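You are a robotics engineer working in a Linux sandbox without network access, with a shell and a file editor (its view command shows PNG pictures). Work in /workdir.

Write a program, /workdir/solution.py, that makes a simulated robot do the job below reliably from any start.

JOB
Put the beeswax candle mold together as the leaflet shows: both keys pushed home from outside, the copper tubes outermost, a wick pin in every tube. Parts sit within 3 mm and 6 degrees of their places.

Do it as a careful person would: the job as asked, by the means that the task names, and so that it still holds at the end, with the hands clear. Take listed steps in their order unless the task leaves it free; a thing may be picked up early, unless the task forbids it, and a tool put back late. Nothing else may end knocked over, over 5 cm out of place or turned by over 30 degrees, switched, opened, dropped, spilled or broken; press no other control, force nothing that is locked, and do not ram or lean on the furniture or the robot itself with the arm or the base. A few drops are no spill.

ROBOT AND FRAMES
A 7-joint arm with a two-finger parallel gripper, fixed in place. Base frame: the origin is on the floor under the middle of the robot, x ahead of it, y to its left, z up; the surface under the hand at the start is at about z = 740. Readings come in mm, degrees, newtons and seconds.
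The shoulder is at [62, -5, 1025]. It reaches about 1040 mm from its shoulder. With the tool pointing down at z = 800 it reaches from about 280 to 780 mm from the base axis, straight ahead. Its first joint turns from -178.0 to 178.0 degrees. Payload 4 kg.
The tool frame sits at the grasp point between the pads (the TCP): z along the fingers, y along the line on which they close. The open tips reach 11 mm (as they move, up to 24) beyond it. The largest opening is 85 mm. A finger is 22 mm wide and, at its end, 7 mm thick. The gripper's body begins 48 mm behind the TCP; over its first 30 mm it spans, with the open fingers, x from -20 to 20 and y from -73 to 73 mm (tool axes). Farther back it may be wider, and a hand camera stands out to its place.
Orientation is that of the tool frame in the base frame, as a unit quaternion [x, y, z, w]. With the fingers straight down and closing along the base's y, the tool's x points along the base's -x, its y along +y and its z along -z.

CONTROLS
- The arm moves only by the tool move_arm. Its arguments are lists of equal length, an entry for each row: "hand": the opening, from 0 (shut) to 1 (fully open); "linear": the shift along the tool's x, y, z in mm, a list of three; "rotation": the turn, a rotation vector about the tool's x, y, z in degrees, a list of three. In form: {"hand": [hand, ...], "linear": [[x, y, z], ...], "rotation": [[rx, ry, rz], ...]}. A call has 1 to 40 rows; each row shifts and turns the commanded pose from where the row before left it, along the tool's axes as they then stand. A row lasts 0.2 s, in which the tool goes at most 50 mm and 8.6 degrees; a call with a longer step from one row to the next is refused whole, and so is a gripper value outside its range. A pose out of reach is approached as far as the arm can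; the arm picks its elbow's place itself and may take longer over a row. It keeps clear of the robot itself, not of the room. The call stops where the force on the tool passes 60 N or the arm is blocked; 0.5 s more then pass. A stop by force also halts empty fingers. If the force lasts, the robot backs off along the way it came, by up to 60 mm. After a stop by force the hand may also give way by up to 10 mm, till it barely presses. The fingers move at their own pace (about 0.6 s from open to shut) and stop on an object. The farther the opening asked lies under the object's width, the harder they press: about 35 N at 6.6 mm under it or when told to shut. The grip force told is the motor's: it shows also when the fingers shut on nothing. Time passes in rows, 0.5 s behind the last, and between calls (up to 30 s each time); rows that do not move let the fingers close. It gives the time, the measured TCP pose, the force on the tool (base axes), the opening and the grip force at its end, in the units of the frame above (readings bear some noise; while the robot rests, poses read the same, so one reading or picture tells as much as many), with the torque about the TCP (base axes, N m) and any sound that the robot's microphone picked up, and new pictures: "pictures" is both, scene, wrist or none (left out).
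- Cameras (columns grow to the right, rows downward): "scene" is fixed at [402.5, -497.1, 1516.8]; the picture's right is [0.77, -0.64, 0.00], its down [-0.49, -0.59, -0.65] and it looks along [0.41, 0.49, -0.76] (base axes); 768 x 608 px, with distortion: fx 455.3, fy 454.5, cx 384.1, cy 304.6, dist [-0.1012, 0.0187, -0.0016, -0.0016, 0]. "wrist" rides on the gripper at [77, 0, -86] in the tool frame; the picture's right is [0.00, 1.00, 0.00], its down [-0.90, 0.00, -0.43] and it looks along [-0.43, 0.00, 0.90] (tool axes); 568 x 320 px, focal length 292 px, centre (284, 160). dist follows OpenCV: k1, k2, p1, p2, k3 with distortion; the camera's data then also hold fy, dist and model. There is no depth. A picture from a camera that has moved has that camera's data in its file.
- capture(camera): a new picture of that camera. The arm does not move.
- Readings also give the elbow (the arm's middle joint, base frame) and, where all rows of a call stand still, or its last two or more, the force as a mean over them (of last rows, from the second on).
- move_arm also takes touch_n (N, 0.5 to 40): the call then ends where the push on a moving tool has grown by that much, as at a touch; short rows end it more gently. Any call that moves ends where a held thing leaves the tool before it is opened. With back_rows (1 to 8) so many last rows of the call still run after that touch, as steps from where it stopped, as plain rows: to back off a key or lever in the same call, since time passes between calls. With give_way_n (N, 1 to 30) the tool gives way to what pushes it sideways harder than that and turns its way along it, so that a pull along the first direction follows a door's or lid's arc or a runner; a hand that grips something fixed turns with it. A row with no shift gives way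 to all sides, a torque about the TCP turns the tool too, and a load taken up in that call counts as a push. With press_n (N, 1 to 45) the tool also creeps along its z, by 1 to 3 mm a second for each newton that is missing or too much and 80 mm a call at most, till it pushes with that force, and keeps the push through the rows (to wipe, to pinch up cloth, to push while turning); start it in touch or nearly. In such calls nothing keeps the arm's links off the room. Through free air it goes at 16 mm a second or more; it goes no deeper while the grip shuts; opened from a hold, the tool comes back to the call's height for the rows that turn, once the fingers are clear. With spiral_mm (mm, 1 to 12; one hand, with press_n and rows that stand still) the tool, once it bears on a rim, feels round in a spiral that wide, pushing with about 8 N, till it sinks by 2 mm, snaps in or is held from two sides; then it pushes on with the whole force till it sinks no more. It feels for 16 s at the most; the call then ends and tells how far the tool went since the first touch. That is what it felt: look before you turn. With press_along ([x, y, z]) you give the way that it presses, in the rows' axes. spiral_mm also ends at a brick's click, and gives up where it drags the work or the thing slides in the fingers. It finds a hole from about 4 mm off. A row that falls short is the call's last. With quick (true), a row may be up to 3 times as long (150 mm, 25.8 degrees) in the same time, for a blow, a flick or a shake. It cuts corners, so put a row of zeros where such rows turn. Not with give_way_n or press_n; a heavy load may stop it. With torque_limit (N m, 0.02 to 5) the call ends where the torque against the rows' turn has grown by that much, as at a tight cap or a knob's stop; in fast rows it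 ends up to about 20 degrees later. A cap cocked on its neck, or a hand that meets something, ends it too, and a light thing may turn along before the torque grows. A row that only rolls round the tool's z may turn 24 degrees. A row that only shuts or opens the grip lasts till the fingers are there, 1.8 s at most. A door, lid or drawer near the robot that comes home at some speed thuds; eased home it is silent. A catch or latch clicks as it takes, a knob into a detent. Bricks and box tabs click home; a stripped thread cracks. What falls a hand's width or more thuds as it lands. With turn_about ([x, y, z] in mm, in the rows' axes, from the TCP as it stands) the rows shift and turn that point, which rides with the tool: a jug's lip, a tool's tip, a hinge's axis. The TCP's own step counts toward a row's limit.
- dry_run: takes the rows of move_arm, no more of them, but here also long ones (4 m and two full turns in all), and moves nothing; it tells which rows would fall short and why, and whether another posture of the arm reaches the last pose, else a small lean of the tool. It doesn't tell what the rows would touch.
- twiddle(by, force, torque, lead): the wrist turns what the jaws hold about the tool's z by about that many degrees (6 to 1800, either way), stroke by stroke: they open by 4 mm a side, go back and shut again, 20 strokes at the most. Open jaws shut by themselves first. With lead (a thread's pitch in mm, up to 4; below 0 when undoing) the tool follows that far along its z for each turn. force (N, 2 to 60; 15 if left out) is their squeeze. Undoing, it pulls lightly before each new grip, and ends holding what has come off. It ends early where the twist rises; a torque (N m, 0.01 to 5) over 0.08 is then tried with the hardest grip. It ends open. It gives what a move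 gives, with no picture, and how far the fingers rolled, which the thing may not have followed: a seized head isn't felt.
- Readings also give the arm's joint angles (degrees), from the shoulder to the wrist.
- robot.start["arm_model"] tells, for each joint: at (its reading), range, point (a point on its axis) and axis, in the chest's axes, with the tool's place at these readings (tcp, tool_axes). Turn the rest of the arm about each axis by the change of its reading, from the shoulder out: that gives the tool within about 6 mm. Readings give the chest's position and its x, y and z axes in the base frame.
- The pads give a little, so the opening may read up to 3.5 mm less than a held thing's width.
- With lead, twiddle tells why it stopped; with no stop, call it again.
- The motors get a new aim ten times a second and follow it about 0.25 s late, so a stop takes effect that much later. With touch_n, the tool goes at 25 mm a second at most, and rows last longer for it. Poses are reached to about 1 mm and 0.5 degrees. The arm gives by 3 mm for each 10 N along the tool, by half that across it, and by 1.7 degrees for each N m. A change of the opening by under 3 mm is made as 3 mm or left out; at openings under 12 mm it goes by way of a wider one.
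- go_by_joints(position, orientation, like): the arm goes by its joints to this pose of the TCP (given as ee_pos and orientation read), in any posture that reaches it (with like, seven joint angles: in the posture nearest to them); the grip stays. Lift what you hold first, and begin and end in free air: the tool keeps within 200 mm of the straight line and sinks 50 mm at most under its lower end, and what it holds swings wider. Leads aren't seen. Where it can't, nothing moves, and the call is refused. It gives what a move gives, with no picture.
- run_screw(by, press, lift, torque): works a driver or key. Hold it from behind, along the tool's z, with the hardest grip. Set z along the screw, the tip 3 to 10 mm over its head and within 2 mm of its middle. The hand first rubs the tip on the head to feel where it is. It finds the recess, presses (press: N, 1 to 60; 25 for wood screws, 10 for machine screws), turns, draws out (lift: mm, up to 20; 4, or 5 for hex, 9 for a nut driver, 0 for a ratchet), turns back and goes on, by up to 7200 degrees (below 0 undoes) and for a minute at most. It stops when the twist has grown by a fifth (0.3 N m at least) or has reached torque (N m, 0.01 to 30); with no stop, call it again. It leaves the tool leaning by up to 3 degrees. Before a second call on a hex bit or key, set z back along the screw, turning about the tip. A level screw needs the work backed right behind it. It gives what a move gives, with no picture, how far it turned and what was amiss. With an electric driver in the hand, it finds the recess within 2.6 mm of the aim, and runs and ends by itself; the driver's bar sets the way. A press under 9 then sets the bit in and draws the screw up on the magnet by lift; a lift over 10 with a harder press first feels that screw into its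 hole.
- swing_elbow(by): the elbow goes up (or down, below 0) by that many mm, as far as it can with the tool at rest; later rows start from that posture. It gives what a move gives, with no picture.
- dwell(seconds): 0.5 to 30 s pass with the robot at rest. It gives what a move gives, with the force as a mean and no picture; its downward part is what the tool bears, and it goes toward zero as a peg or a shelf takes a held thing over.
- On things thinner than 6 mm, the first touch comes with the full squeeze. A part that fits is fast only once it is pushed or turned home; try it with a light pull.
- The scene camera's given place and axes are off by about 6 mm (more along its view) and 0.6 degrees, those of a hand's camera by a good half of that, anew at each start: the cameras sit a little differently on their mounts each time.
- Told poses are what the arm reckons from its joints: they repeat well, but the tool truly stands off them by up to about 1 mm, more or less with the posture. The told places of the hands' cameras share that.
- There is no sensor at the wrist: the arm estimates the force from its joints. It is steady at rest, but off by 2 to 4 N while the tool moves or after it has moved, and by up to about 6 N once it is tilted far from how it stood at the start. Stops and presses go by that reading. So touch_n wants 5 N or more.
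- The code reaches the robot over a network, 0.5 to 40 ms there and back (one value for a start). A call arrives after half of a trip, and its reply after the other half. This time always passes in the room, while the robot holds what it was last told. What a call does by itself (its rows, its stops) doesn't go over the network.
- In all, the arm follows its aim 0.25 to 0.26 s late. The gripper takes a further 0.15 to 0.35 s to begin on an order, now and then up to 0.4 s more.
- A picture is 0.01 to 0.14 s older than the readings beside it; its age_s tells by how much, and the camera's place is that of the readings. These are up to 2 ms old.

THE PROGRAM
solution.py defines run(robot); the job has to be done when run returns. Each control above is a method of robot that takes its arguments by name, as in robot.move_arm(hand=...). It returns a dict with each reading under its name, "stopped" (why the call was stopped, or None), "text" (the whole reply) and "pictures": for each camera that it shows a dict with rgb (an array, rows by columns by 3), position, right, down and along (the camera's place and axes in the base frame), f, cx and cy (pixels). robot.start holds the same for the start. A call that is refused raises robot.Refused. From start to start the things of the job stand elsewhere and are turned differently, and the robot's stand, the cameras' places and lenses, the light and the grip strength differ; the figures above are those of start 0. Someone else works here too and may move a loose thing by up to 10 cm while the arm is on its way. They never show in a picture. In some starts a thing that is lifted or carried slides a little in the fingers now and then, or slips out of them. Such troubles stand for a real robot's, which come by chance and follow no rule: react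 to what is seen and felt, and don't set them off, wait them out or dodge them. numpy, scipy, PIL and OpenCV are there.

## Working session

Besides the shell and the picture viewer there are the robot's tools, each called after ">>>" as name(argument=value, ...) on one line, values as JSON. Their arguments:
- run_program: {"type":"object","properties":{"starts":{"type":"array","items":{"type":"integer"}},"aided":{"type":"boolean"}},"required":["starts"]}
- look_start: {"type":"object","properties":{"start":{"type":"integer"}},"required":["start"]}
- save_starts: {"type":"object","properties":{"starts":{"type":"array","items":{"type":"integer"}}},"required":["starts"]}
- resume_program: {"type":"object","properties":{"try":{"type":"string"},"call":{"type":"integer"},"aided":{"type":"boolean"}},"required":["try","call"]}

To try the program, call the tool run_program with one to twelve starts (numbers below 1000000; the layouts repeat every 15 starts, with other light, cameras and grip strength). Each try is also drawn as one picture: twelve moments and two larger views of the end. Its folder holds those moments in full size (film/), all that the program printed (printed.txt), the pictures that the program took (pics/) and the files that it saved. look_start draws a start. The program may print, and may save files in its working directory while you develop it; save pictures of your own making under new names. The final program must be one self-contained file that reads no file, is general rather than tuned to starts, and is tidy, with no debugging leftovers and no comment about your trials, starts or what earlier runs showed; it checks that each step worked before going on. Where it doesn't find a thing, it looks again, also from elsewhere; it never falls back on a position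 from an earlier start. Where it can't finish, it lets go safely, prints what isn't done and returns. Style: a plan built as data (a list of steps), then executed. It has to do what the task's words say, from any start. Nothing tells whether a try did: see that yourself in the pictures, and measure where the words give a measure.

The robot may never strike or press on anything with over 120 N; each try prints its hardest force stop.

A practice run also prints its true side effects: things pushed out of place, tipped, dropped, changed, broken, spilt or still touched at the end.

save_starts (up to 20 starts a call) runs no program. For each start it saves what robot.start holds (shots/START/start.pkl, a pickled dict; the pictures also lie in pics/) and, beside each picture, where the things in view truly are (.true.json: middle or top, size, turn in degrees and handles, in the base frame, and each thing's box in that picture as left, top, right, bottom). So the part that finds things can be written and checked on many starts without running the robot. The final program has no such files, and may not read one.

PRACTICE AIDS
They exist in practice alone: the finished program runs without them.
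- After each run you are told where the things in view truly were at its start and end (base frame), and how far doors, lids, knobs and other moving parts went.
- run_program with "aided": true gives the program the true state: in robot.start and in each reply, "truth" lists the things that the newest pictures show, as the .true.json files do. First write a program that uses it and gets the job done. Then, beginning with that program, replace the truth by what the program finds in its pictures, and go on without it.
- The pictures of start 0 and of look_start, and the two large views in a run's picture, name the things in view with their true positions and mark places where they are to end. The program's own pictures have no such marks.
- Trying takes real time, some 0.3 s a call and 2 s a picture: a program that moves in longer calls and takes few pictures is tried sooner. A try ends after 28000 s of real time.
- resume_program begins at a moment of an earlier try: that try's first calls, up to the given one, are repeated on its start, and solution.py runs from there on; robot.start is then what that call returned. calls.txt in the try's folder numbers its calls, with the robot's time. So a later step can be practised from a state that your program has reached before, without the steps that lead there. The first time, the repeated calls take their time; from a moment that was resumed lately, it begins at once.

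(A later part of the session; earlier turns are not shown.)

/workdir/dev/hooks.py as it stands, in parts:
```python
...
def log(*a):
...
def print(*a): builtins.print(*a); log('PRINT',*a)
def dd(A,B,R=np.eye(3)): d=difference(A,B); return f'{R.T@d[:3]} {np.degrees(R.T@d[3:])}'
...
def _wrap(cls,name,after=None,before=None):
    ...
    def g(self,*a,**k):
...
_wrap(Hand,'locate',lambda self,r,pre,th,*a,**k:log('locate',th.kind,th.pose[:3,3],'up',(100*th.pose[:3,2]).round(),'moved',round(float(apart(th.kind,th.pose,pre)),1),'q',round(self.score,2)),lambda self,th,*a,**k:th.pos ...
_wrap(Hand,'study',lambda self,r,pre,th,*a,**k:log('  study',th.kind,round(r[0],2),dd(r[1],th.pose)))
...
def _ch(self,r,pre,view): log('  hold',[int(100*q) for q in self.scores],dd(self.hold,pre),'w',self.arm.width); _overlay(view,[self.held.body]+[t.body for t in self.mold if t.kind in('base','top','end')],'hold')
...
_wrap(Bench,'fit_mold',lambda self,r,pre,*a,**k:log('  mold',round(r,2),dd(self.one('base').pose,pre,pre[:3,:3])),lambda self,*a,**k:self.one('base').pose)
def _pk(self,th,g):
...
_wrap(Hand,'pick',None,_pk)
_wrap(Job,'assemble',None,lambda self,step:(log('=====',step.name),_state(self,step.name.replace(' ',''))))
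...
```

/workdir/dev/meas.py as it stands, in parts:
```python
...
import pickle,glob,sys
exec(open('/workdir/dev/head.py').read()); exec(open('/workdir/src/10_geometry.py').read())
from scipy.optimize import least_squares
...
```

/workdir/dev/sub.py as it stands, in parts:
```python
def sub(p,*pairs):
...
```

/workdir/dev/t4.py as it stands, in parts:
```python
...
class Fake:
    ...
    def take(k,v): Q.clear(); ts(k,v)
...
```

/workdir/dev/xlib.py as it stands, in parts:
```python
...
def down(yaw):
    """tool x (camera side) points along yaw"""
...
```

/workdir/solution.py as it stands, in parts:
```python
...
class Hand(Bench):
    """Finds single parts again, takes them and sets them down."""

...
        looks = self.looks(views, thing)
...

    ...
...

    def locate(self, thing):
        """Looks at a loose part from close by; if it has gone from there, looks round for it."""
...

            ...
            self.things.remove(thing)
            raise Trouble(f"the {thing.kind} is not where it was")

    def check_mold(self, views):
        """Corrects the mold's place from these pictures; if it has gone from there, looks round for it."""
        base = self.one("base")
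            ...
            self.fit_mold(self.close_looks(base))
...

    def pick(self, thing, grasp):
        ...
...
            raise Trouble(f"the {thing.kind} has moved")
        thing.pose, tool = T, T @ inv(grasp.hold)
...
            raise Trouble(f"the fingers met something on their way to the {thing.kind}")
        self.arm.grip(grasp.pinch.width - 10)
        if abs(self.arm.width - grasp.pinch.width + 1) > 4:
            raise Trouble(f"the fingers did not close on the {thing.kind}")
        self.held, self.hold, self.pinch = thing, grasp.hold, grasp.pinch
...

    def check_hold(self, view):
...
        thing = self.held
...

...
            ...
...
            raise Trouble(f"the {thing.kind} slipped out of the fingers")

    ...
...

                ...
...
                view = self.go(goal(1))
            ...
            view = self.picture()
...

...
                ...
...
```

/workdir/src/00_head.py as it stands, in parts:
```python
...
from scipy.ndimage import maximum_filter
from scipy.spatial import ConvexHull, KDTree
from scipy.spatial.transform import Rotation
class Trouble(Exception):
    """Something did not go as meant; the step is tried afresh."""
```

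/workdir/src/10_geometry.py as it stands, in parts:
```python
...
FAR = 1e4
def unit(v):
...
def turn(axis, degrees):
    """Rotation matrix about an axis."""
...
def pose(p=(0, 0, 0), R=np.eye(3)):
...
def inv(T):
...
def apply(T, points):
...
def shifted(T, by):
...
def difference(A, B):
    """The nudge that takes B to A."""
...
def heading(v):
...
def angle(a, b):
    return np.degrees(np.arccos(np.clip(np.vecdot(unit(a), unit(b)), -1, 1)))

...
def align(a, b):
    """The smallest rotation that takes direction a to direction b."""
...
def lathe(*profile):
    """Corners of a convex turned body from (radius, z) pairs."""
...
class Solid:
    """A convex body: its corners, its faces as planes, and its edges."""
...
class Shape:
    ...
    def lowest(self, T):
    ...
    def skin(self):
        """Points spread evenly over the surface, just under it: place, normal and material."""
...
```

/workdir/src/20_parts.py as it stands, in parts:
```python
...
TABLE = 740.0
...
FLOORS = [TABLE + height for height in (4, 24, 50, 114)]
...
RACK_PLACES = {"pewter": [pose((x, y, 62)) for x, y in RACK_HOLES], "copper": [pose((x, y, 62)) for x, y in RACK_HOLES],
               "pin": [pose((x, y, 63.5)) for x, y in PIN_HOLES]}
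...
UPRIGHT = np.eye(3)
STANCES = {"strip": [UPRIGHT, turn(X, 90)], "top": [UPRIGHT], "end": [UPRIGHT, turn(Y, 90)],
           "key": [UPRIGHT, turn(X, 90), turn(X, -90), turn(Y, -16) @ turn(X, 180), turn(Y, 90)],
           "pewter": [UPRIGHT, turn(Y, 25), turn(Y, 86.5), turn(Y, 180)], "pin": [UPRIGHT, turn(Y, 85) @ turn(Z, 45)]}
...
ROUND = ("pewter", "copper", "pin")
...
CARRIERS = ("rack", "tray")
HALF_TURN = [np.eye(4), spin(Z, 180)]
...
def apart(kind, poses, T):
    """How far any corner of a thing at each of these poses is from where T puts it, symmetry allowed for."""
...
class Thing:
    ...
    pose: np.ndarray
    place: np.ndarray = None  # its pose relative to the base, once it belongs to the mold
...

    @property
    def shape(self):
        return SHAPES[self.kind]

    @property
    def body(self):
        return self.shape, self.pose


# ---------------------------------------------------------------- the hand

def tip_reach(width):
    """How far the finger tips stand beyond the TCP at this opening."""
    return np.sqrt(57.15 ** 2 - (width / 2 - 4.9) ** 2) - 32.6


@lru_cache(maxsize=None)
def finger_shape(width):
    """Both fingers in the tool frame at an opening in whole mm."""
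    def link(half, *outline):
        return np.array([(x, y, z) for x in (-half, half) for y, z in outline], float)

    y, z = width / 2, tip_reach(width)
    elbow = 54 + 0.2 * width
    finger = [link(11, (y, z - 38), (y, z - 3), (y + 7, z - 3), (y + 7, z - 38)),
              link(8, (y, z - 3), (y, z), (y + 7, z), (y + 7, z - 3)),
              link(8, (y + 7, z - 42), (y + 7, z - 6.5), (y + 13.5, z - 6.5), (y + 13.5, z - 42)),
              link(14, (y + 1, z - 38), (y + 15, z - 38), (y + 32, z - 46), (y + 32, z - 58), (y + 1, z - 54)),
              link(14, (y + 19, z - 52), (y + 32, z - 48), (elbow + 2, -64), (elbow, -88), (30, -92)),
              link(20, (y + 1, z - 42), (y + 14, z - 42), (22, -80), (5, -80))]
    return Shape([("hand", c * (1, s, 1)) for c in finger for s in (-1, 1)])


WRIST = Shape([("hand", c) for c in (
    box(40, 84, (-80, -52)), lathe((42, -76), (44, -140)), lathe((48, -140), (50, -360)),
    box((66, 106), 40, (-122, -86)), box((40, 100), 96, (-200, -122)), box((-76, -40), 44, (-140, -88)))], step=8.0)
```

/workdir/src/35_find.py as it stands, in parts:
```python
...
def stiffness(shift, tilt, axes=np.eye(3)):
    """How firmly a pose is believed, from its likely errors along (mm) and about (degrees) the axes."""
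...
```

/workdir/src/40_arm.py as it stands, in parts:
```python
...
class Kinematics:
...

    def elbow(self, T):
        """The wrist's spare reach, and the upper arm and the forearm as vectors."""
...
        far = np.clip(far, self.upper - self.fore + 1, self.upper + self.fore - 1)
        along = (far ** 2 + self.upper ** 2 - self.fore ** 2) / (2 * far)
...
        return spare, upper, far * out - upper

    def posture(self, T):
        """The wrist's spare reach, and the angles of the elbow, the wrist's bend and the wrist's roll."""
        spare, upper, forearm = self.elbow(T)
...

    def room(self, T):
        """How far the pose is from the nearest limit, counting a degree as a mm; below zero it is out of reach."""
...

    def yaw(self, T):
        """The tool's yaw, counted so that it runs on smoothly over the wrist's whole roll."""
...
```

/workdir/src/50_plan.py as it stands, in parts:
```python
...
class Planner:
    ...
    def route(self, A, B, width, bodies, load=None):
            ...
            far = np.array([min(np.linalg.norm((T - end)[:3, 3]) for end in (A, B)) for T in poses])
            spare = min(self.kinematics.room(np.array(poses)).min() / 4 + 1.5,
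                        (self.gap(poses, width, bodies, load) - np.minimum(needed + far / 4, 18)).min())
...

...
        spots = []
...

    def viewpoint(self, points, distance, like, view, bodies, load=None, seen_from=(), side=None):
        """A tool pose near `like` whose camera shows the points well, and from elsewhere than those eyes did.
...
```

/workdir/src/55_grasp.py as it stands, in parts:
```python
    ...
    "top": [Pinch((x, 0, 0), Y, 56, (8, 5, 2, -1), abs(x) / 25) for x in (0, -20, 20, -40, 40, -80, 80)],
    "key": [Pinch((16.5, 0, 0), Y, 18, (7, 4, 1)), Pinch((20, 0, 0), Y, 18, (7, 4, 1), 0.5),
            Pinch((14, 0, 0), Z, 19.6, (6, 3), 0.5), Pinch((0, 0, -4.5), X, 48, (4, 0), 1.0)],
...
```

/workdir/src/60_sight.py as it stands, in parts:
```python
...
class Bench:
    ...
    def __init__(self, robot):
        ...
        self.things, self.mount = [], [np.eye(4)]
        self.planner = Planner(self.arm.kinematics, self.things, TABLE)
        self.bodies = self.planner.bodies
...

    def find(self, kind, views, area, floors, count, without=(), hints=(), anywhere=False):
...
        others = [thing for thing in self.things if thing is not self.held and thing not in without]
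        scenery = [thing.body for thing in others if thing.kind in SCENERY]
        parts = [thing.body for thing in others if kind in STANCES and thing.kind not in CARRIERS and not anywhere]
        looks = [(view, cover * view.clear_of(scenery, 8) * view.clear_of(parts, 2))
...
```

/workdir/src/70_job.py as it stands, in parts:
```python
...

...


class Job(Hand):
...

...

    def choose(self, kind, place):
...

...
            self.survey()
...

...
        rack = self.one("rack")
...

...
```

```bash
cd /workdir
python - <<'E'
exec(open('/workdir/dev/sub.py').read())
sub('src/55_grasp.py','Pinch((15.5, 0, 0), Y, 18, (7, 4, 1)), Pinch((19, 0, 0)','Pinch((16.5, 0, 0), Y, 18, (7, 4, 1)), Pinch((20, 0, 0)',
('    @property\n    def way(self):',None),'''    @property
    def way(self):
        return self.pose[:3, :3] @ self.entry


@dataclass(eq=False)
class Dock:
    """The hand at one end of a move: the part's equivalent turn there, the opening, and how early it lets go."""
    cost: float
    twist: np.ndarray
    opening: float
    early: float


@dataclass(eq=False)
class Grasp:
    cost: float
    pinch: Pinch
    hold: np.ndarray
    take: Dock
    place: Place


def resting(T):
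    """The place from which a part that lies at T is lifted."""
    return Place(None, T, 60 * T[2, :3])


class Berth:
    """Judges the ways in which the hand can be at a place with a part, among the other things."""

    def __init__(self, planner, thing, place, least=1.2):
        self.planner, self.kind, self.place, self.least = planner, thing.kind, place, least
        self.bodies = planner.bodies(thing)
        self.twists = np.array(equivalents(thing.kind, place.pose))
        self.options, self.docks = {}, {}

    def ranked(self, tool):
        """The part's equivalent turns that put the tool in reach and not too aslant, cheapest first."""
        key, kinematics = tool.tobytes(), self.planner.kinematics
        if key not in self.options:
            poses = self.place.pose @ self.twists @ tool
            cost = (np.degrees(np.arccos(np.clip(-poses[:, 2, 2], -1, 1))) / 30) ** 2 + (poses[:, 2, 1] / 0.3) ** 2
            room = kinematics.room(poses)
            cost += np.maximum(0, 30 - room) / 40 + np.abs(kinematics.posture(poses)[3]) / 400
            good = (room > 0) & (-poses[:, 2, 2] > np.cos(np.radians(STEEPEST)))
            self.options[key] = [(cost[i], self.twists[i]) for i in np.argsort(cost) if good[i]]
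        return self.options[key]

    def dock(self, tool, width):
        """The cheapest of those turns that leaves room for the hand, both holding and open, or None."""
        key, gap, way = tool.tobytes(), self.planner.gap, self.place.way
        if key in self.docks:
            return self.docks[key]
        best = None
        for (cost, twist), short in itertools.product(self.ranked(tool), sorted({0, self.place.early / 2, self.place.early})):
            cost += 0.06 * short
            if best and cost >= best.cost:
                continue
            T = shifted(self.place.pose @ twist @ tool, unit(way) * short)
            holding = [shifted(T, way * share) for share in (0.3, 0.6, 1)]
            leaving = [shifted(T, backward(T) * by) for by in (0, 10, 25, APPROACH)]
            shut = gap([T], width, self.bodies)[0]
            if shut < self.least or self.planner.kinematics.room(np.array([holding[-1], leaving[-1]])).min() < 0:
                continue
            shut = min(shut, gap(holding, width, self.bodies).min())
            for rank, margin in enumerate(MARGINS):
                opening = min(width + 2 * margin, FULL_WIDTH)
                spare = min(shut, gap(leaving, opening, self.bodies).min())
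                total = cost + 0.25 * rank + 0.12 * max(0, 4 - spare)
                if spare >= self.least and (not best or total < best.cost):
                    best = Dock(total, twist, opening, short)
                if spare >= min(shut, 4):
                    break
        self.docks[key] = best
        return best


def best_grasp(source, goal=None):
    """The best way to take a part from one berth and to set it down in another, or None."""
    ends, best = [source, goal] if goal else [source], None
    options = [(cost + sum(end.ranked(tool)[0][0] for end in ends), cost, pinch, tool)
               for cost, pinch, tool in holds(source.kind) if all(end.ranked(tool) for end in ends)]
    for bound, cost, pinch, tool in sorted(options, key=lambda option: option[0]):
        if best and bound >= best.cost:
            break
        if all(end.dock(tool, pinch.width) for end in ends):
            docks = [end.dock(tool, pinch.width) for end in ends]
            cost += sum(dock.cost for dock in docks)
            if not best or cost < best.cost:
                best = Grasp(cost, pinch, inv(tool), docks[0], goal and goal.place)
    return best
''')
sub('src/40_arm.py',('    def elbow(self, T):','    def yaw('),'''    def elbow(self, T):
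        """The wrist's spare reach, and the upper arm and the forearm as vectors."""
        to_wrist = T[..., :3, 3] - self.hand * T[..., :3, 2] - self.shoulder
        far, out = np.linalg.norm(to_wrist, axis=-1, keepdims=True), unit(to_wrist)
        spare = self.upper + self.fore - far[..., 0]
        far = np.clip(far, self.upper - self.fore + 1, self.upper + self.fore - 1)
        along = (far ** 2 + self.upper ** 2 - self.fore ** 2) / (2 * far)
        upper = along * out + np.sqrt(self.upper ** 2 - along ** 2) * unit(Z - out[..., 2:] * out)
        return spare, upper, far * out - upper

    def posture(self, T):
        """The wrist's spare reach, and the angles of the elbow, the wrist's bend and the wrist's roll."""
        spare, upper, forearm = self.elbow(T)
        hinge = np.cross(T[..., :3, 2], forearm)
        roll = heading([np.vecdot(hinge, T[..., :3, 1]), -np.vecdot(hinge, T[..., :3, 0])])
        return spare, angle(upper, forearm), angle(forearm, T[..., :3, 2]), roll

    def room(self, T):
        """How far the pose is from the nearest limit, counting a degree as a mm; below zero it is out of reach."""
        spare, elbow, bend, roll = self.posture(T)
        return np.min([spare - 8, bend - 14, self.limits[0] - 6 - elbow, self.limits[1] - 6 - bend,
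                       self.limits[2] - 3 - np.abs(roll)], axis=0)

''')
sub('src/10_geometry.py','np.clip(unit(a) @ unit(b), -1, 1)','np.clip(np.vecdot(unit(a), unit(b)), -1, 1)')
sub('src/50_plan.py','min(self.kinematics.room(T) for T in poses[::2])','self.kinematics.room(np.array(poses)).min()',
'''    def viewpoint(''','''    def free_spots(self, thing, table_top):
        """Points on the table that are well in reach and far from the other things and from the edge, best first."""
        points = grid((300, -500), (760, 700), 20).reshape(-1, 3) + self.table * Z
        taken = KDTree(np.vstack([apply(T, shape.cloud)[:, :2] for shape, T in self.bodies(thing)]))
        room = np.minimum(taken.query(points[:, :2])[0], -table_top.distance(points) - 25)
        merit = np.minimum(room, thing.shape.radius + 50) - np.abs(np.linalg.norm(points[:, :2], axis=1) - 530) / 6
        spots = []
        for point in points[np.argsort(-merit)]:
            if len(spots) < 3 and all(np.linalg.norm(point - spot) > 90 for spot in spots):
                spots.append(point)
        return spots

    def viewpoint(''')
sub('src/00_head.py','import ConvexHull','import ConvexHull, KDTree')
sub('src/60_sight.py','GraspPlanner(','Planner(',
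'''count, without=(), hints=()):
        """Searches the pictures for things of a kind, where no known thing shows."""''','''count, without=(), hints=(), anywhere=False):
        """Searches the pictures for things of a kind: anywhere, or only where no other part shows."""''',
'if kind in STANCES and thing.kind not in CARRIERS]','if kind in STANCES and thing.kind not in CARRIERS and not anywhere]')
E
cat > src/65_hand.py <<'E'


# ---------------------------------------------------------------- taking and setting down

TOUCH = 8.0
PUSH = 20.0
FINE = (6, 4, 3, 2, 1.5, 1.5)
SEEN = {"pin": 0.3}
RETRY_OFFSETS = [(0, 0), (0, 0), (1.2, 0), (-1.2, 0), (0, 1.2), (0, -1.2)]


def seen_enough(kind, score):
    return score > SEEN.get(kind, 0.45)


def column(centre, radius):
    return Solid(lathe((radius, 0), (radius, 2000)) + centre * (1, 1, 0))


class Hand(Bench):
    """Finds single parts again, takes them and sets them down."""

    def study(self, thing, views, starts, belief=stiffness(3, 5)):
        """How well the pictures bear out the thing near the best of these poses, and its pose there."""
        looks = self.looks(views, thing)
        fits = [fit(T, [(thing.shape, np.eye(4), looks)], belief, FINE) for T in starts]
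        return max(((quality(thing.shape, T, looks), T) for T in fits), key=lambda pair: pair[0])

    def close_looks(self, thing, count=2, further=0, like=None):
        marks, distance = apply(thing.pose, thing.shape.skin[0][:40]), max(190, 1.8 * thing.shape.radius) + further
        views, without = [], self.mold if thing.kind == "base" else [thing]
        for _ in range(count):
            views.append(self.look(marks, distance, without, like, views))
        return views

    def sighted(self, thing, views, radius, floors):
        """Whether the pictures show a loose part within a radius of where it was; notes its pose if so."""
        score, T = self.study(thing, views, [thing.pose])
        if score < 0.7 or apart(thing.kind, T, thing.pose) > 4:
            area = column(thing.pose[:3, 3], radius)
            starts = [U for anywhere in (False, True)
                      for _, U in self.find(thing.kind, views, area, floors, 1, [thing], [T], anywhere)]
            score, T = self.study(thing, views, [T, *starts])
        self.score = score
        if seen_enough(thing.kind, score):
            thing.pose = T
        return seen_enough(thing.kind, score)

    def locate(self, thing):
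        """Looks at a loose part from close by; if it has gone from there, looks round for it."""
        def close_by():
            return self.sighted(thing, self.close_looks(thing), 20, [thing.shape.lowest(thing.pose)])

        if not thing.astray and close_by():
            return
        thing.astray = False
        if not (self.sighted(thing, self.close_looks(thing, 3, 170), 170, FLOORS) and close_by()):
            self.things.remove(thing)
            raise Trouble(f"the {thing.kind} is not where it was")

    def check_mold(self, views):
        """Corrects the mold's place from these pictures; if it has gone from there, looks round for it."""
        base = self.one("base")
        before = base.pose
        if self.fit_mold(views) > 0.4:
            return
        self.move_mold(before)
        views = self.close_looks(base, 3, 130)
        found = self.find("base", views, column(before[:3, 3], 170), [TABLE], 1, self.mold, [before])
        if found:
            self.move_mold(min((found[0][1] @ twist for twist in HALF_TURN), key=lambda T: angle(T[:3, 0], before[:3, 0])))
            self.fit_mold(views)
            self.fit_mold(self.close_looks(base))
        raise Trouble("the mold was not where it had been")

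    def pick(self, thing, grasp):
        thing.pose = thing.pose @ grasp.take.twist
        tool = thing.pose @ inv(grasp.hold)
        self.arm.grip(grasp.take.opening)
        view = self.go(shifted(tool, APPROACH * backward(tool)))
        score, T = self.study(thing, [view], [thing.pose], stiffness((0.5, 0.5, 0.15), 0.5))
        if not seen_enough(thing.kind, 1.6 * score) or apart(thing.kind, T, thing.pose) > 4:
            raise Trouble(f"the {thing.kind} has moved")
        thing.pose, tool = T, T @ inv(grasp.hold)
        if self.arm.move(tool, step=6, settle=1, touch_n=TOUCH):
            raise Trouble(f"the fingers met something on their way to the {thing.kind}")
        self.arm.grip(grasp.pinch.width - 10)
        if abs(self.arm.width - grasp.pinch.width + 1) > 4:
            raise Trouble(f"the fingers did not close on the {thing.kind}")
        self.held, self.hold, self.pinch = thing, grasp.hold, grasp.pinch
        rises = [shifted(thing.pose, by * Z) for by in range(20, 130, 10)]
        free = clearance(thing.shape, rises, self.bodies(thing), TABLE) > 12
        lifted = self.planner.within_reach(rises[np.argmax(free) if free.any() else -1] @ inv(self.hold))
        self.arm.move(shifted(self.arm.aim, 12 * Z), lifted, step=12, settle=2, picture=True)
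        self.check_hold(self.picture())

    def check_hold(self, view):
        """Measures how the part sits in the fingers; a slip is believed only where it fits clearly better."""
        thing = self.held
        self.check_grip()
        pivot = view.tool @ pose(apply(self.hold, self.pinch.centre))
        member = (thing.shape, inv(pivot) @ view.tool @ self.hold, self.looks([view], thing))
        slips = np.array([pivot @ pose((x, 0, z), turn(Y, a)) for x in range(-12, 13, 3)
                          for z in range(-3, 16, 3) for a in range(-30, 31, 5)])
        likely = slips[np.argsort(-likeness(thing.shape, slips @ member[1], member[2]))[:3]]
        starts = [(pivot, (0.4, 0.15, 0.15), 0.8)] + [(T, (2, 0.3, 2), 3) for T in (pivot, *likely)]
        fits = [fit(T, [member], stiffness(shift, (0.2, pitch, 0.2), view.tool[:3, :3]), FINE) @ member[1]
                for T, shift, pitch in starts]
        scores = [quality(thing.shape, T, member[2]) + 0.1 * (i == 0) for i, T in enumerate(fits)]
        self.scores = scores
        thing.pose = fits[np.argmax(scores)]
        self.hold = inv(view.tool) @ thing.pose

    def check_grip(self):
        if self.held and self.arm.width < self.pinch.width - 6:
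            thing, self.held = self.held, None
            thing.pose, thing.astray = pose((*(self.arm.tool @ self.hold)[:2, 3], TABLE + 20)), True
            raise Trouble(f"the {thing.kind} slipped out of the fingers")

    def dock_at(self, place):
        return Berth(self.planner, self.held, place, 0.2).dock(inv(self.hold), self.pinch.width)

    def put(self, place):
        """Sets the held part in its place under a force guard, trying again a little aside if it meets a rim."""
        dock, in_mold = self.dock_at(place), place.carrier is self.one("base")

        def goal(share):
            short = unit(place.way) * dock.early
            return shifted(place.pose @ dock.twist @ inv(self.hold), short + share * (place.way - short))

        if in_mold and self.held.shape.radius > 90:
            self.check_mold(self.close_looks(place.carrier, 1, like=goal(1)))
        view = self.go(goal(1))
        for offset in RETRY_OFFSETS:
            for _ in range(3):
                self.check_hold(view)
                self.check_carrier(place.carrier, view)
                error = difference(goal(1), self.arm.tool)
                if np.linalg.norm(error[:3]) + 100 * np.linalg.norm(error[3:]) < 3:
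                    break
                dock = self.dock_at(place)
                if not dock:
                    raise Trouble(f"the {self.held.kind} has turned in the fingers")
                view = self.go(goal(1))
            inward = -unit(place.way)
            aside = place.pose[:3, :3] @ align(Z, place.entry) @ (*offset, 0)
            self.arm.move(shifted(goal(0.8), aside), shifted(goal(0), aside + inward), step=6, settle=1, touch_n=TOUCH)
            self.check_grip()
            short = (goal(0) - self.arm.tool)[:3, 3] @ inward
            self.after_insert(short, inward, goal(0))
            if short < 2.5:
                return self.release(dock.opening, place.pose @ dock.twist)
            self.arm.move(shifted(self.arm.aim, -inward * (np.linalg.norm(place.way) - dock.early - short)),
                          step=10, settle=2, picture=True)
            view = self.picture()
        raise Trouble(f"the {self.held.kind} does not go in")

    def check_carrier(self, carrier, view):
        """Corrects the place of the mold or the rack from the picture taken just above it."""
        belief = stiffness((0.5, 0.5, 0.1), (0.05, 0.05, 0.2))
        if carrier is self.one("base"):
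            before = carrier.pose
            if self.fit_mold([view], (4, 3, 2, 1.5, 1.5), belief=belief) < 0.3 and self.held.kind != "top":
                self.move_mold(before)
                self.check_mold(self.close_looks(carrier))
                raise Trouble("the mold had shifted")
        elif carrier:
            carrier.pose = self.study(carrier, [view], [carrier.pose], belief)[1]

    def after_insert(self, *a):
        pass

    def release(self, opening, T):
        self.held.pose, self.held = T, None
        self.arm.grip(opening)
        self.back_off()

    def back_off(self):
        self.arm.move(shifted(self.arm.aim, APPROACH * backward(self.arm.aim)), step=12, picture=True)
        self.picture()
E
python - <<'E'
exec(open('/workdir/dev/sub.py').read())
sub('src/20_parts.py','belongs to the mold\n','belongs to the mold\n    astray: bool = False  # it has fallen, and lies only somewhere near its pose\n')
sub('src/70_job.py',('class Job(Hand):',None),'''ATTEMPTS = 9
PARK_STANCES = {"key": [UPRIGHT, turn(Y, 90)], "end": [turn(Y, 90)], "pewter": [turn(Y, 86.5)], "copper": [turn(Y, 86.5)],
                "pin": [STANCES["pin"][1]]}


class Job(Hand):
    """Decides what to do next for a step, until its part is seen to sit in its place."""

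    def berth(self, thing, place=None):
        return Berth(self.planner, thing, place or resting(thing.pose))

    def choose(self, kind, place):
        """The handiest of the loose parts of a kind."""
        def loose():
            return [thing for thing in self.things if thing.kind == kind and thing.place is None]

        if not loose():
            self.survey()
        things = sorted(loose(), key=lambda thing: (angle(thing.pose[:3, 2], Z) // 10, np.linalg.norm(thing.pose[:2, 3])))
        if not things:
            raise Trouble(f"no {kind} is in sight")
        direct = (thing for thing in things if best_grasp(self.berth(thing), self.berth(thing, place)))
        return next(itertools.chain(direct, (thing for thing in things if best_grasp(self.berth(thing))), things))

    def stopovers(self, thing):
        """Places where a part can be set down for a new grip: holes of the rack, then free spots on the table."""
        rack = self.one("rack")
        for local in RACK_PLACES.get(thing.kind, []) if rack else []:
            if all(np.linalg.norm((other.pose - rack.pose @ local)[:3, 3]) > 30 for other in self.things):
                yield Place(rack, local, (52 if thing.kind == "pin" else 46) * Z, 12)
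        bodies = self.bodies(thing)
        for spot in self.planner.free_spots(thing, self.table_top):
            for stance, yaw in itertools.product(PARK_STANCES.get(thing.kind, [UPRIGHT]), (180, 135, 225, 90, 270, 45, 315, 0)):
                R = turn(Z, heading(spot) + yaw) @ stance
                T = pose(spot - thing.shape.lowest(pose(R=R)) * Z, R)
                if clearance(thing.shape, T, bodies, -FAR)[0] > 10 and self.table_top.distance(apply(T, thing.shape.corners)).max() < -15:
                    yield Place(None, T, 20 * R[2], 2)

    def plan(self, thing, place):
        """A grasp that takes the part to its place, or else to a stopover from which it gets there."""
        source, goal = self.berth(thing), self.berth(thing, place)
        grasp = best_grasp(source, goal)
        if grasp or not best_grasp(source):
            return grasp
        for stopover in self.stopovers(thing):
            first = best_grasp(source, self.berth(thing, stopover))
            if first and best_grasp(self.berth(thing, resting(stopover.pose)), goal):
                return first
            grasp = grasp or first
        return grasp

    def set_aside(self):
        """Puts the held part down wherever that is safe."""
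        stopover = next((place for place in self.stopovers(self.held) if self.dock_at(place)), None)
        if stopover:
            return self.put(stopover)
        spot = self.planner.free_spots(self.held, self.table_top)[0]
        T = self.arm.aim @ self.hold
        self.go(shifted(self.arm.aim, (spot - T[:3, 3]) * (1, 1, 0) + max(0, TABLE + 40 - self.held.shape.lowest(T)) * Z))
        self.arm.move(shifted(self.arm.aim, (TABLE - 5 - self.held.shape.lowest(self.arm.aim @ self.hold)) * Z), step=6, touch_n=TOUCH)
        self.held.astray = True
        self.release(self.arm.width + 14, self.arm.tool @ self.hold)

    def seated(self, thing, place):
        """Looks whether a part that was let go at its place sits there."""
        local = inv(place.carrier.pose) @ thing.pose
        views = self.close_looks(thing)
        self.check_mold(views)
        goal = place.carrier.pose @ local
        score, thing.pose = self.study(thing, views, [shifted(goal, unit(place.way) * by) for by in (0, 5, 11)])
        error = difference(thing.pose, goal)
        tilt = angle(thing.pose[:3, 2], goal[:3, 2]) if thing.kind in ROUND else np.degrees(np.linalg.norm(error[3:]))
        self.verdict = score, error[:3].round(1), round(tilt, 1)
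        if seen_enough(thing.kind, score) and np.linalg.norm(error[:3]) < 2.4 and tilt < 5:
            thing.place, thing.pose = local, goal
        return thing.place is not None

    def assemble(self, step):
        place, thing, target = Place(self.one("base"), step.local, step.entry, step.early), None, None
        for _ in range(ATTEMPTS):
            try:
                if not self.held:
                    thing = thing if thing in self.things else self.choose(step.kind, place)
                    self.locate(thing)
                    grasp = self.plan(thing, place)
                    if not grasp:
                        self.shove(thing)
                        continue
                    target = grasp.place
                    self.pick(thing, grasp)
                target = place if self.dock_at(place) else target
                if not self.dock_at(target):
                    self.set_aside()
                    continue
                self.put(target)
                if target is place and self.seated(thing, place):
                    return True
            except Trouble as trouble:
                print(f"{step.name}: {trouble}")
                self.recover()
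        return False

    def shove(self, thing):
        raise Trouble("no grasp")

    def recover(self):
        try:
            self.check_grip()
        except Trouble as trouble:
            print(trouble)
        if not self.held:
            self.arm.grip(max(self.arm.opening, self.arm.width + 7))
        self.back_off()


def run(robot):
    job = Job(robot)
    job.survey()
    for step in PLAN:
        if not job.assemble(step):
            print("not done:", step.name)
            return
''')
sub('dev/hooks.py',"lambda self,r,pre,th,*a,**k:log('  study',th.kind,round(r[0],2),dd(r[1],th.pose)))","lambda self,r,pre,th,*a,**k:log('  study',th.kind,round(r[0],2),dd(r[1],th.pose)))\n_wrap(Job,'seated',lambda self,r,*a:log('SEATED' if r else 'NOT SEATED',*self.verdict))",
("def _pk(","_wrap(Hand,'pick'"),'''def _pk(self,th,g):
    a=th.pose@g.take.twist@inv(g.hold); K=self.arm.kinematics
    log(f'pick {th.kind} cost {g.cost:.1f} at {g.pinch.centre} w{g.pinch.width} tilt {angle(a[:3,2],-Z):.0f} open {g.take.opening:.0f} room {K.room(a):.0f} to',g.place.carrier and g.place.carrier.kind,g.place.pose[:3,3])
def _pt(self,pl):
    d=self.dock_at(pl); a=pl.pose@d.twist@inv(self.hold); K=self.arm.kinematics
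    log(f'put cost {d.cost:.1f} tilt {angle(a[:3,2],-Z):.0f} open {d.opening:.0f} early {d.early} room {K.room(a):.0f} on',pl.carrier and pl.carrier.kind)
_wrap(Hand,'put',None,_pt)
_wrap(Hand,'after_insert',lambda self,r,pre,short,inward,goal:log('  insert short',round(short,1),'F',self.arm.force,dd(self.arm.tool,goal,goal[:3,:3])))
''')
E
sh dev/build.sh dev/hooks.py dev/x1.py
```

```text
(no output)
```

>>> resume_program(try="011_start39", call=136)

```text
start 39: the program ran to its end; ended at 406 s after 43 calls; force stops 0; side effects: none; picture: runs/013_start39/film.png
truly, at the start (base frame, mm): mold base middle [603.0, 75.0, 752.0], turned -175.0 degrees; sealing strip middle [625.0, 327.0, 758.0], turned 0.0 degrees; mold end middle [580.0, 263.0, 816.0], turned -90.0 degrees; locking key middle [489.0, 273.0, 758.0], turned 23.0 degrees; mold end middle [680.0, 263.0, 816.0], turned -90.0 degrees; locking key middle [556.0, 190.0, 750.0], turned -32.0 degrees; mold top middle [585.0, 402.0, 764.0], turned 0.0 degrees; copper tube middle [497.0, -295.0, 802.0], turned -89.0 degrees; wick pin middle [643.0, -224.0, 803.0], turned -89.0 degrees; pewter tube middle [479.0, -160.0, 751.0], turned 135.0 degrees; wick pin middle [643.0, -294.0, 803.0], turned -89.0 degrees; pewter tube middle [790.0, -349.0, 751.0], turned -142.0 degrees; wick pin middle [644.0, -364.0, 803.0], turned -89.0 degrees; pewter tube middle [562.0, -294.0, 802.0], turned -89.0 degrees; wick pin middle [707.0, -223.0, 803.0], turned -89.0 degrees; pewter tube middle [613.0, -344.0, 799.0], turned -155.0 degrees
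truly, at the end (base frame, mm): mold base middle [605.0, 75.0, 752.0], turned -175.0 degrees; sealing strip middle [605.0, 75.0, 764.0], turned 5.0 degrees; mold end middle [488.0, 65.0, 814.0], turned 5.0 degrees; locking key middle [549.0, 341.0, 758.0], turned 25.0 degrees; mold end middle [723.0, 85.0, 814.0], turned 5.0 degrees; locking key middle [556.0, 190.0, 750.0], turned -32.0 degrees; mold top middle [606.0, 75.0, 846.0], turned 5.0 degrees; copper tube middle [497.0, -295.0, 802.0], turned -89.0 degrees; wick pin middle [643.0, -224.0, 803.0], turned -89.0 degrees; wick pin middle [643.0, -294.0, 803.0], turned -89.0 degrees; pewter tube middle [790.0, -349.0, 751.0], turned -142.0 degrees; wick pin middle [644.0, -364.0, 803.0], turned -89.0 degrees; pewter tube middle [562.0, -294.0, 802.0], turned -89.0 degrees; wick pin middle [707.0, -223.0, 803.0], turned -89.0 degrees; pewter tube middle [613.0, -344.0, 799.0], turned -155.0 degrees; wick pin middle [709.0, -293.0, 803.0], turned -89.0 degrees
key 1: the key has moved
key 1: no grasp
key 1: no grasp
key 1: no grasp
key 1: no grasp
key 1: no grasp
key 1: no grasp
key 1: no grasp
key 1: no grasp
not done: key 1
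```

```bash
cd /workdir; ls; wc -l src/*; cat runs/013_start39/log.txt | tail -50
```

```text
dev
pics
runs
shots
solution.py
src
start0
v
   21 src/00_head.py
  197 src/10_geometry.py
  144 src/20_parts.py
  163 src/30_view.py
  219 src/35_find.py
  120 src/40_arm.py
  112 src/50_plan.py
  164 src/55_grasp.py
  125 src/60_sight.py
  180 src/65_hand.py
  147 src/70_job.py
 1592 total
[  0   306    2] ===== key 1
[  2   312    8]   study key 0.78 [0.3 0.3 0.8] [-0.4 -0.4 -0.1]
[  2   312    8] locate key [489.4 273.2 758.2] up [ -1.  -0. 100.] moved 1.0 q 0.78
[  2   312    8] pick key cost 1.3 at (16.5, 0, 0) w18 tilt 0 open 38 room 2 to base [484.   64.5 862.5]
[  4   318   14]   study key 0.0 [ 0. -0.  0.] [ 0. -0. -0.]
[  4   318   14] PRINT key 1: the key has moved
[  8   326   21]   study key 0.0 [-0.1  0.2 -0. ] [-0.   0.2  0.4]
[  8   326   22]   study key 0.0 [-0.3  0.2  0.1] [-0.   0.5  0.8]
[ 11   335   29]   study key 0.0 [0.5 0.1 0.1] [-0.1  0.   0.2]
[ 11   335   35]   study key 0.82 [ 65.3 -82.5  -8. ] [ -1.8   0.5 -55.1]
[ 13   347   45]   study key 0.73 [ 1.1 -0.  -0.3] [-0.  -1.1  0.8]
[ 13   347   45] locate key [555.8 190.7 749.9] up [ -0.   3. 100.] moved 128.3 q 0.73
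[ 13   347   45] PRINT key 1: no grasp
[ 17   355   53]   study key 0.72 [-0.  -0.   0.1] [ 0.9 -0.2  0.1]
[ 17   355   53] locate key [555.7 190.7 750. ] up [ -0.   1. 100.] moved 0.5 q 0.72
[ 17   355   53] PRINT key 1: no grasp
[ 21   363   60]   study key 0.73 [ 0.2 -0.  -0.1] [ 0.3  0.1 -0.1]
[ 21   363   60] locate key [555.9 190.6 749.9] up [ -0.   1. 100.] moved 0.3 q 0.73
[ 21   363   60] PRINT key 1: no grasp
[ 25   371   67]   study key 0.72 [-0.2  0.2  0.3] [-0.3  0.3 -0.1]
[ 25   371   67] locate key [555.7 190.8 750.2] up [  0.   1. 100.] moved 0.5 q 0.72
[ 25   371   68] PRINT key 1: no grasp
[ 29   379   74]   study key 0.72 [ 0.1 -0.  -0.2] [ 0.1 -0.2 -0.1]
[ 29   379   74] locate key [555.9 190.8 750. ] up [ -0.   1. 100.] moved 0.3 q 0.72
[ 29   379   74] PRINT key 1: no grasp
[ 33   387   82]   study key 0.68 [ 0.  -0.   0.1] [ 0.3  0.1 -0. ]
[ 33   387   83]   study key 0.68 [ 0.1 -0.1  0.1] [ 0.2  0.1 -0. ]
[ 33   387   83] locate key [555.9 190.7 750.2] up [  0.   1. 100.] moved 0.3 q 0.68
[ 33   387   83] PRINT key 1: no grasp
[ 37   396   91]   study key 0.71 [-0.3  0.1 -0. ] [ 0.1 -0.1  0.2]
[ 37   396   91] locate key [555.7 190.8 750.1] up [ -0.   1. 100.] moved 0.3 q 0.71
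[ 37   396   91] PRINT key 1: no grasp
[ 41   403   97]   study key 0.75 [ 0.3 -0.3 -0.3] [-0.4  0.   0. ]
[ 41   403   97] locate key [556.  190.5 749.8] up [ -0.   1. 100.] moved 0.6 q 0.75
[ 41   403   98] PRINT key 1: no grasp
[ 43   406  100] PRINT not done: key 1
```

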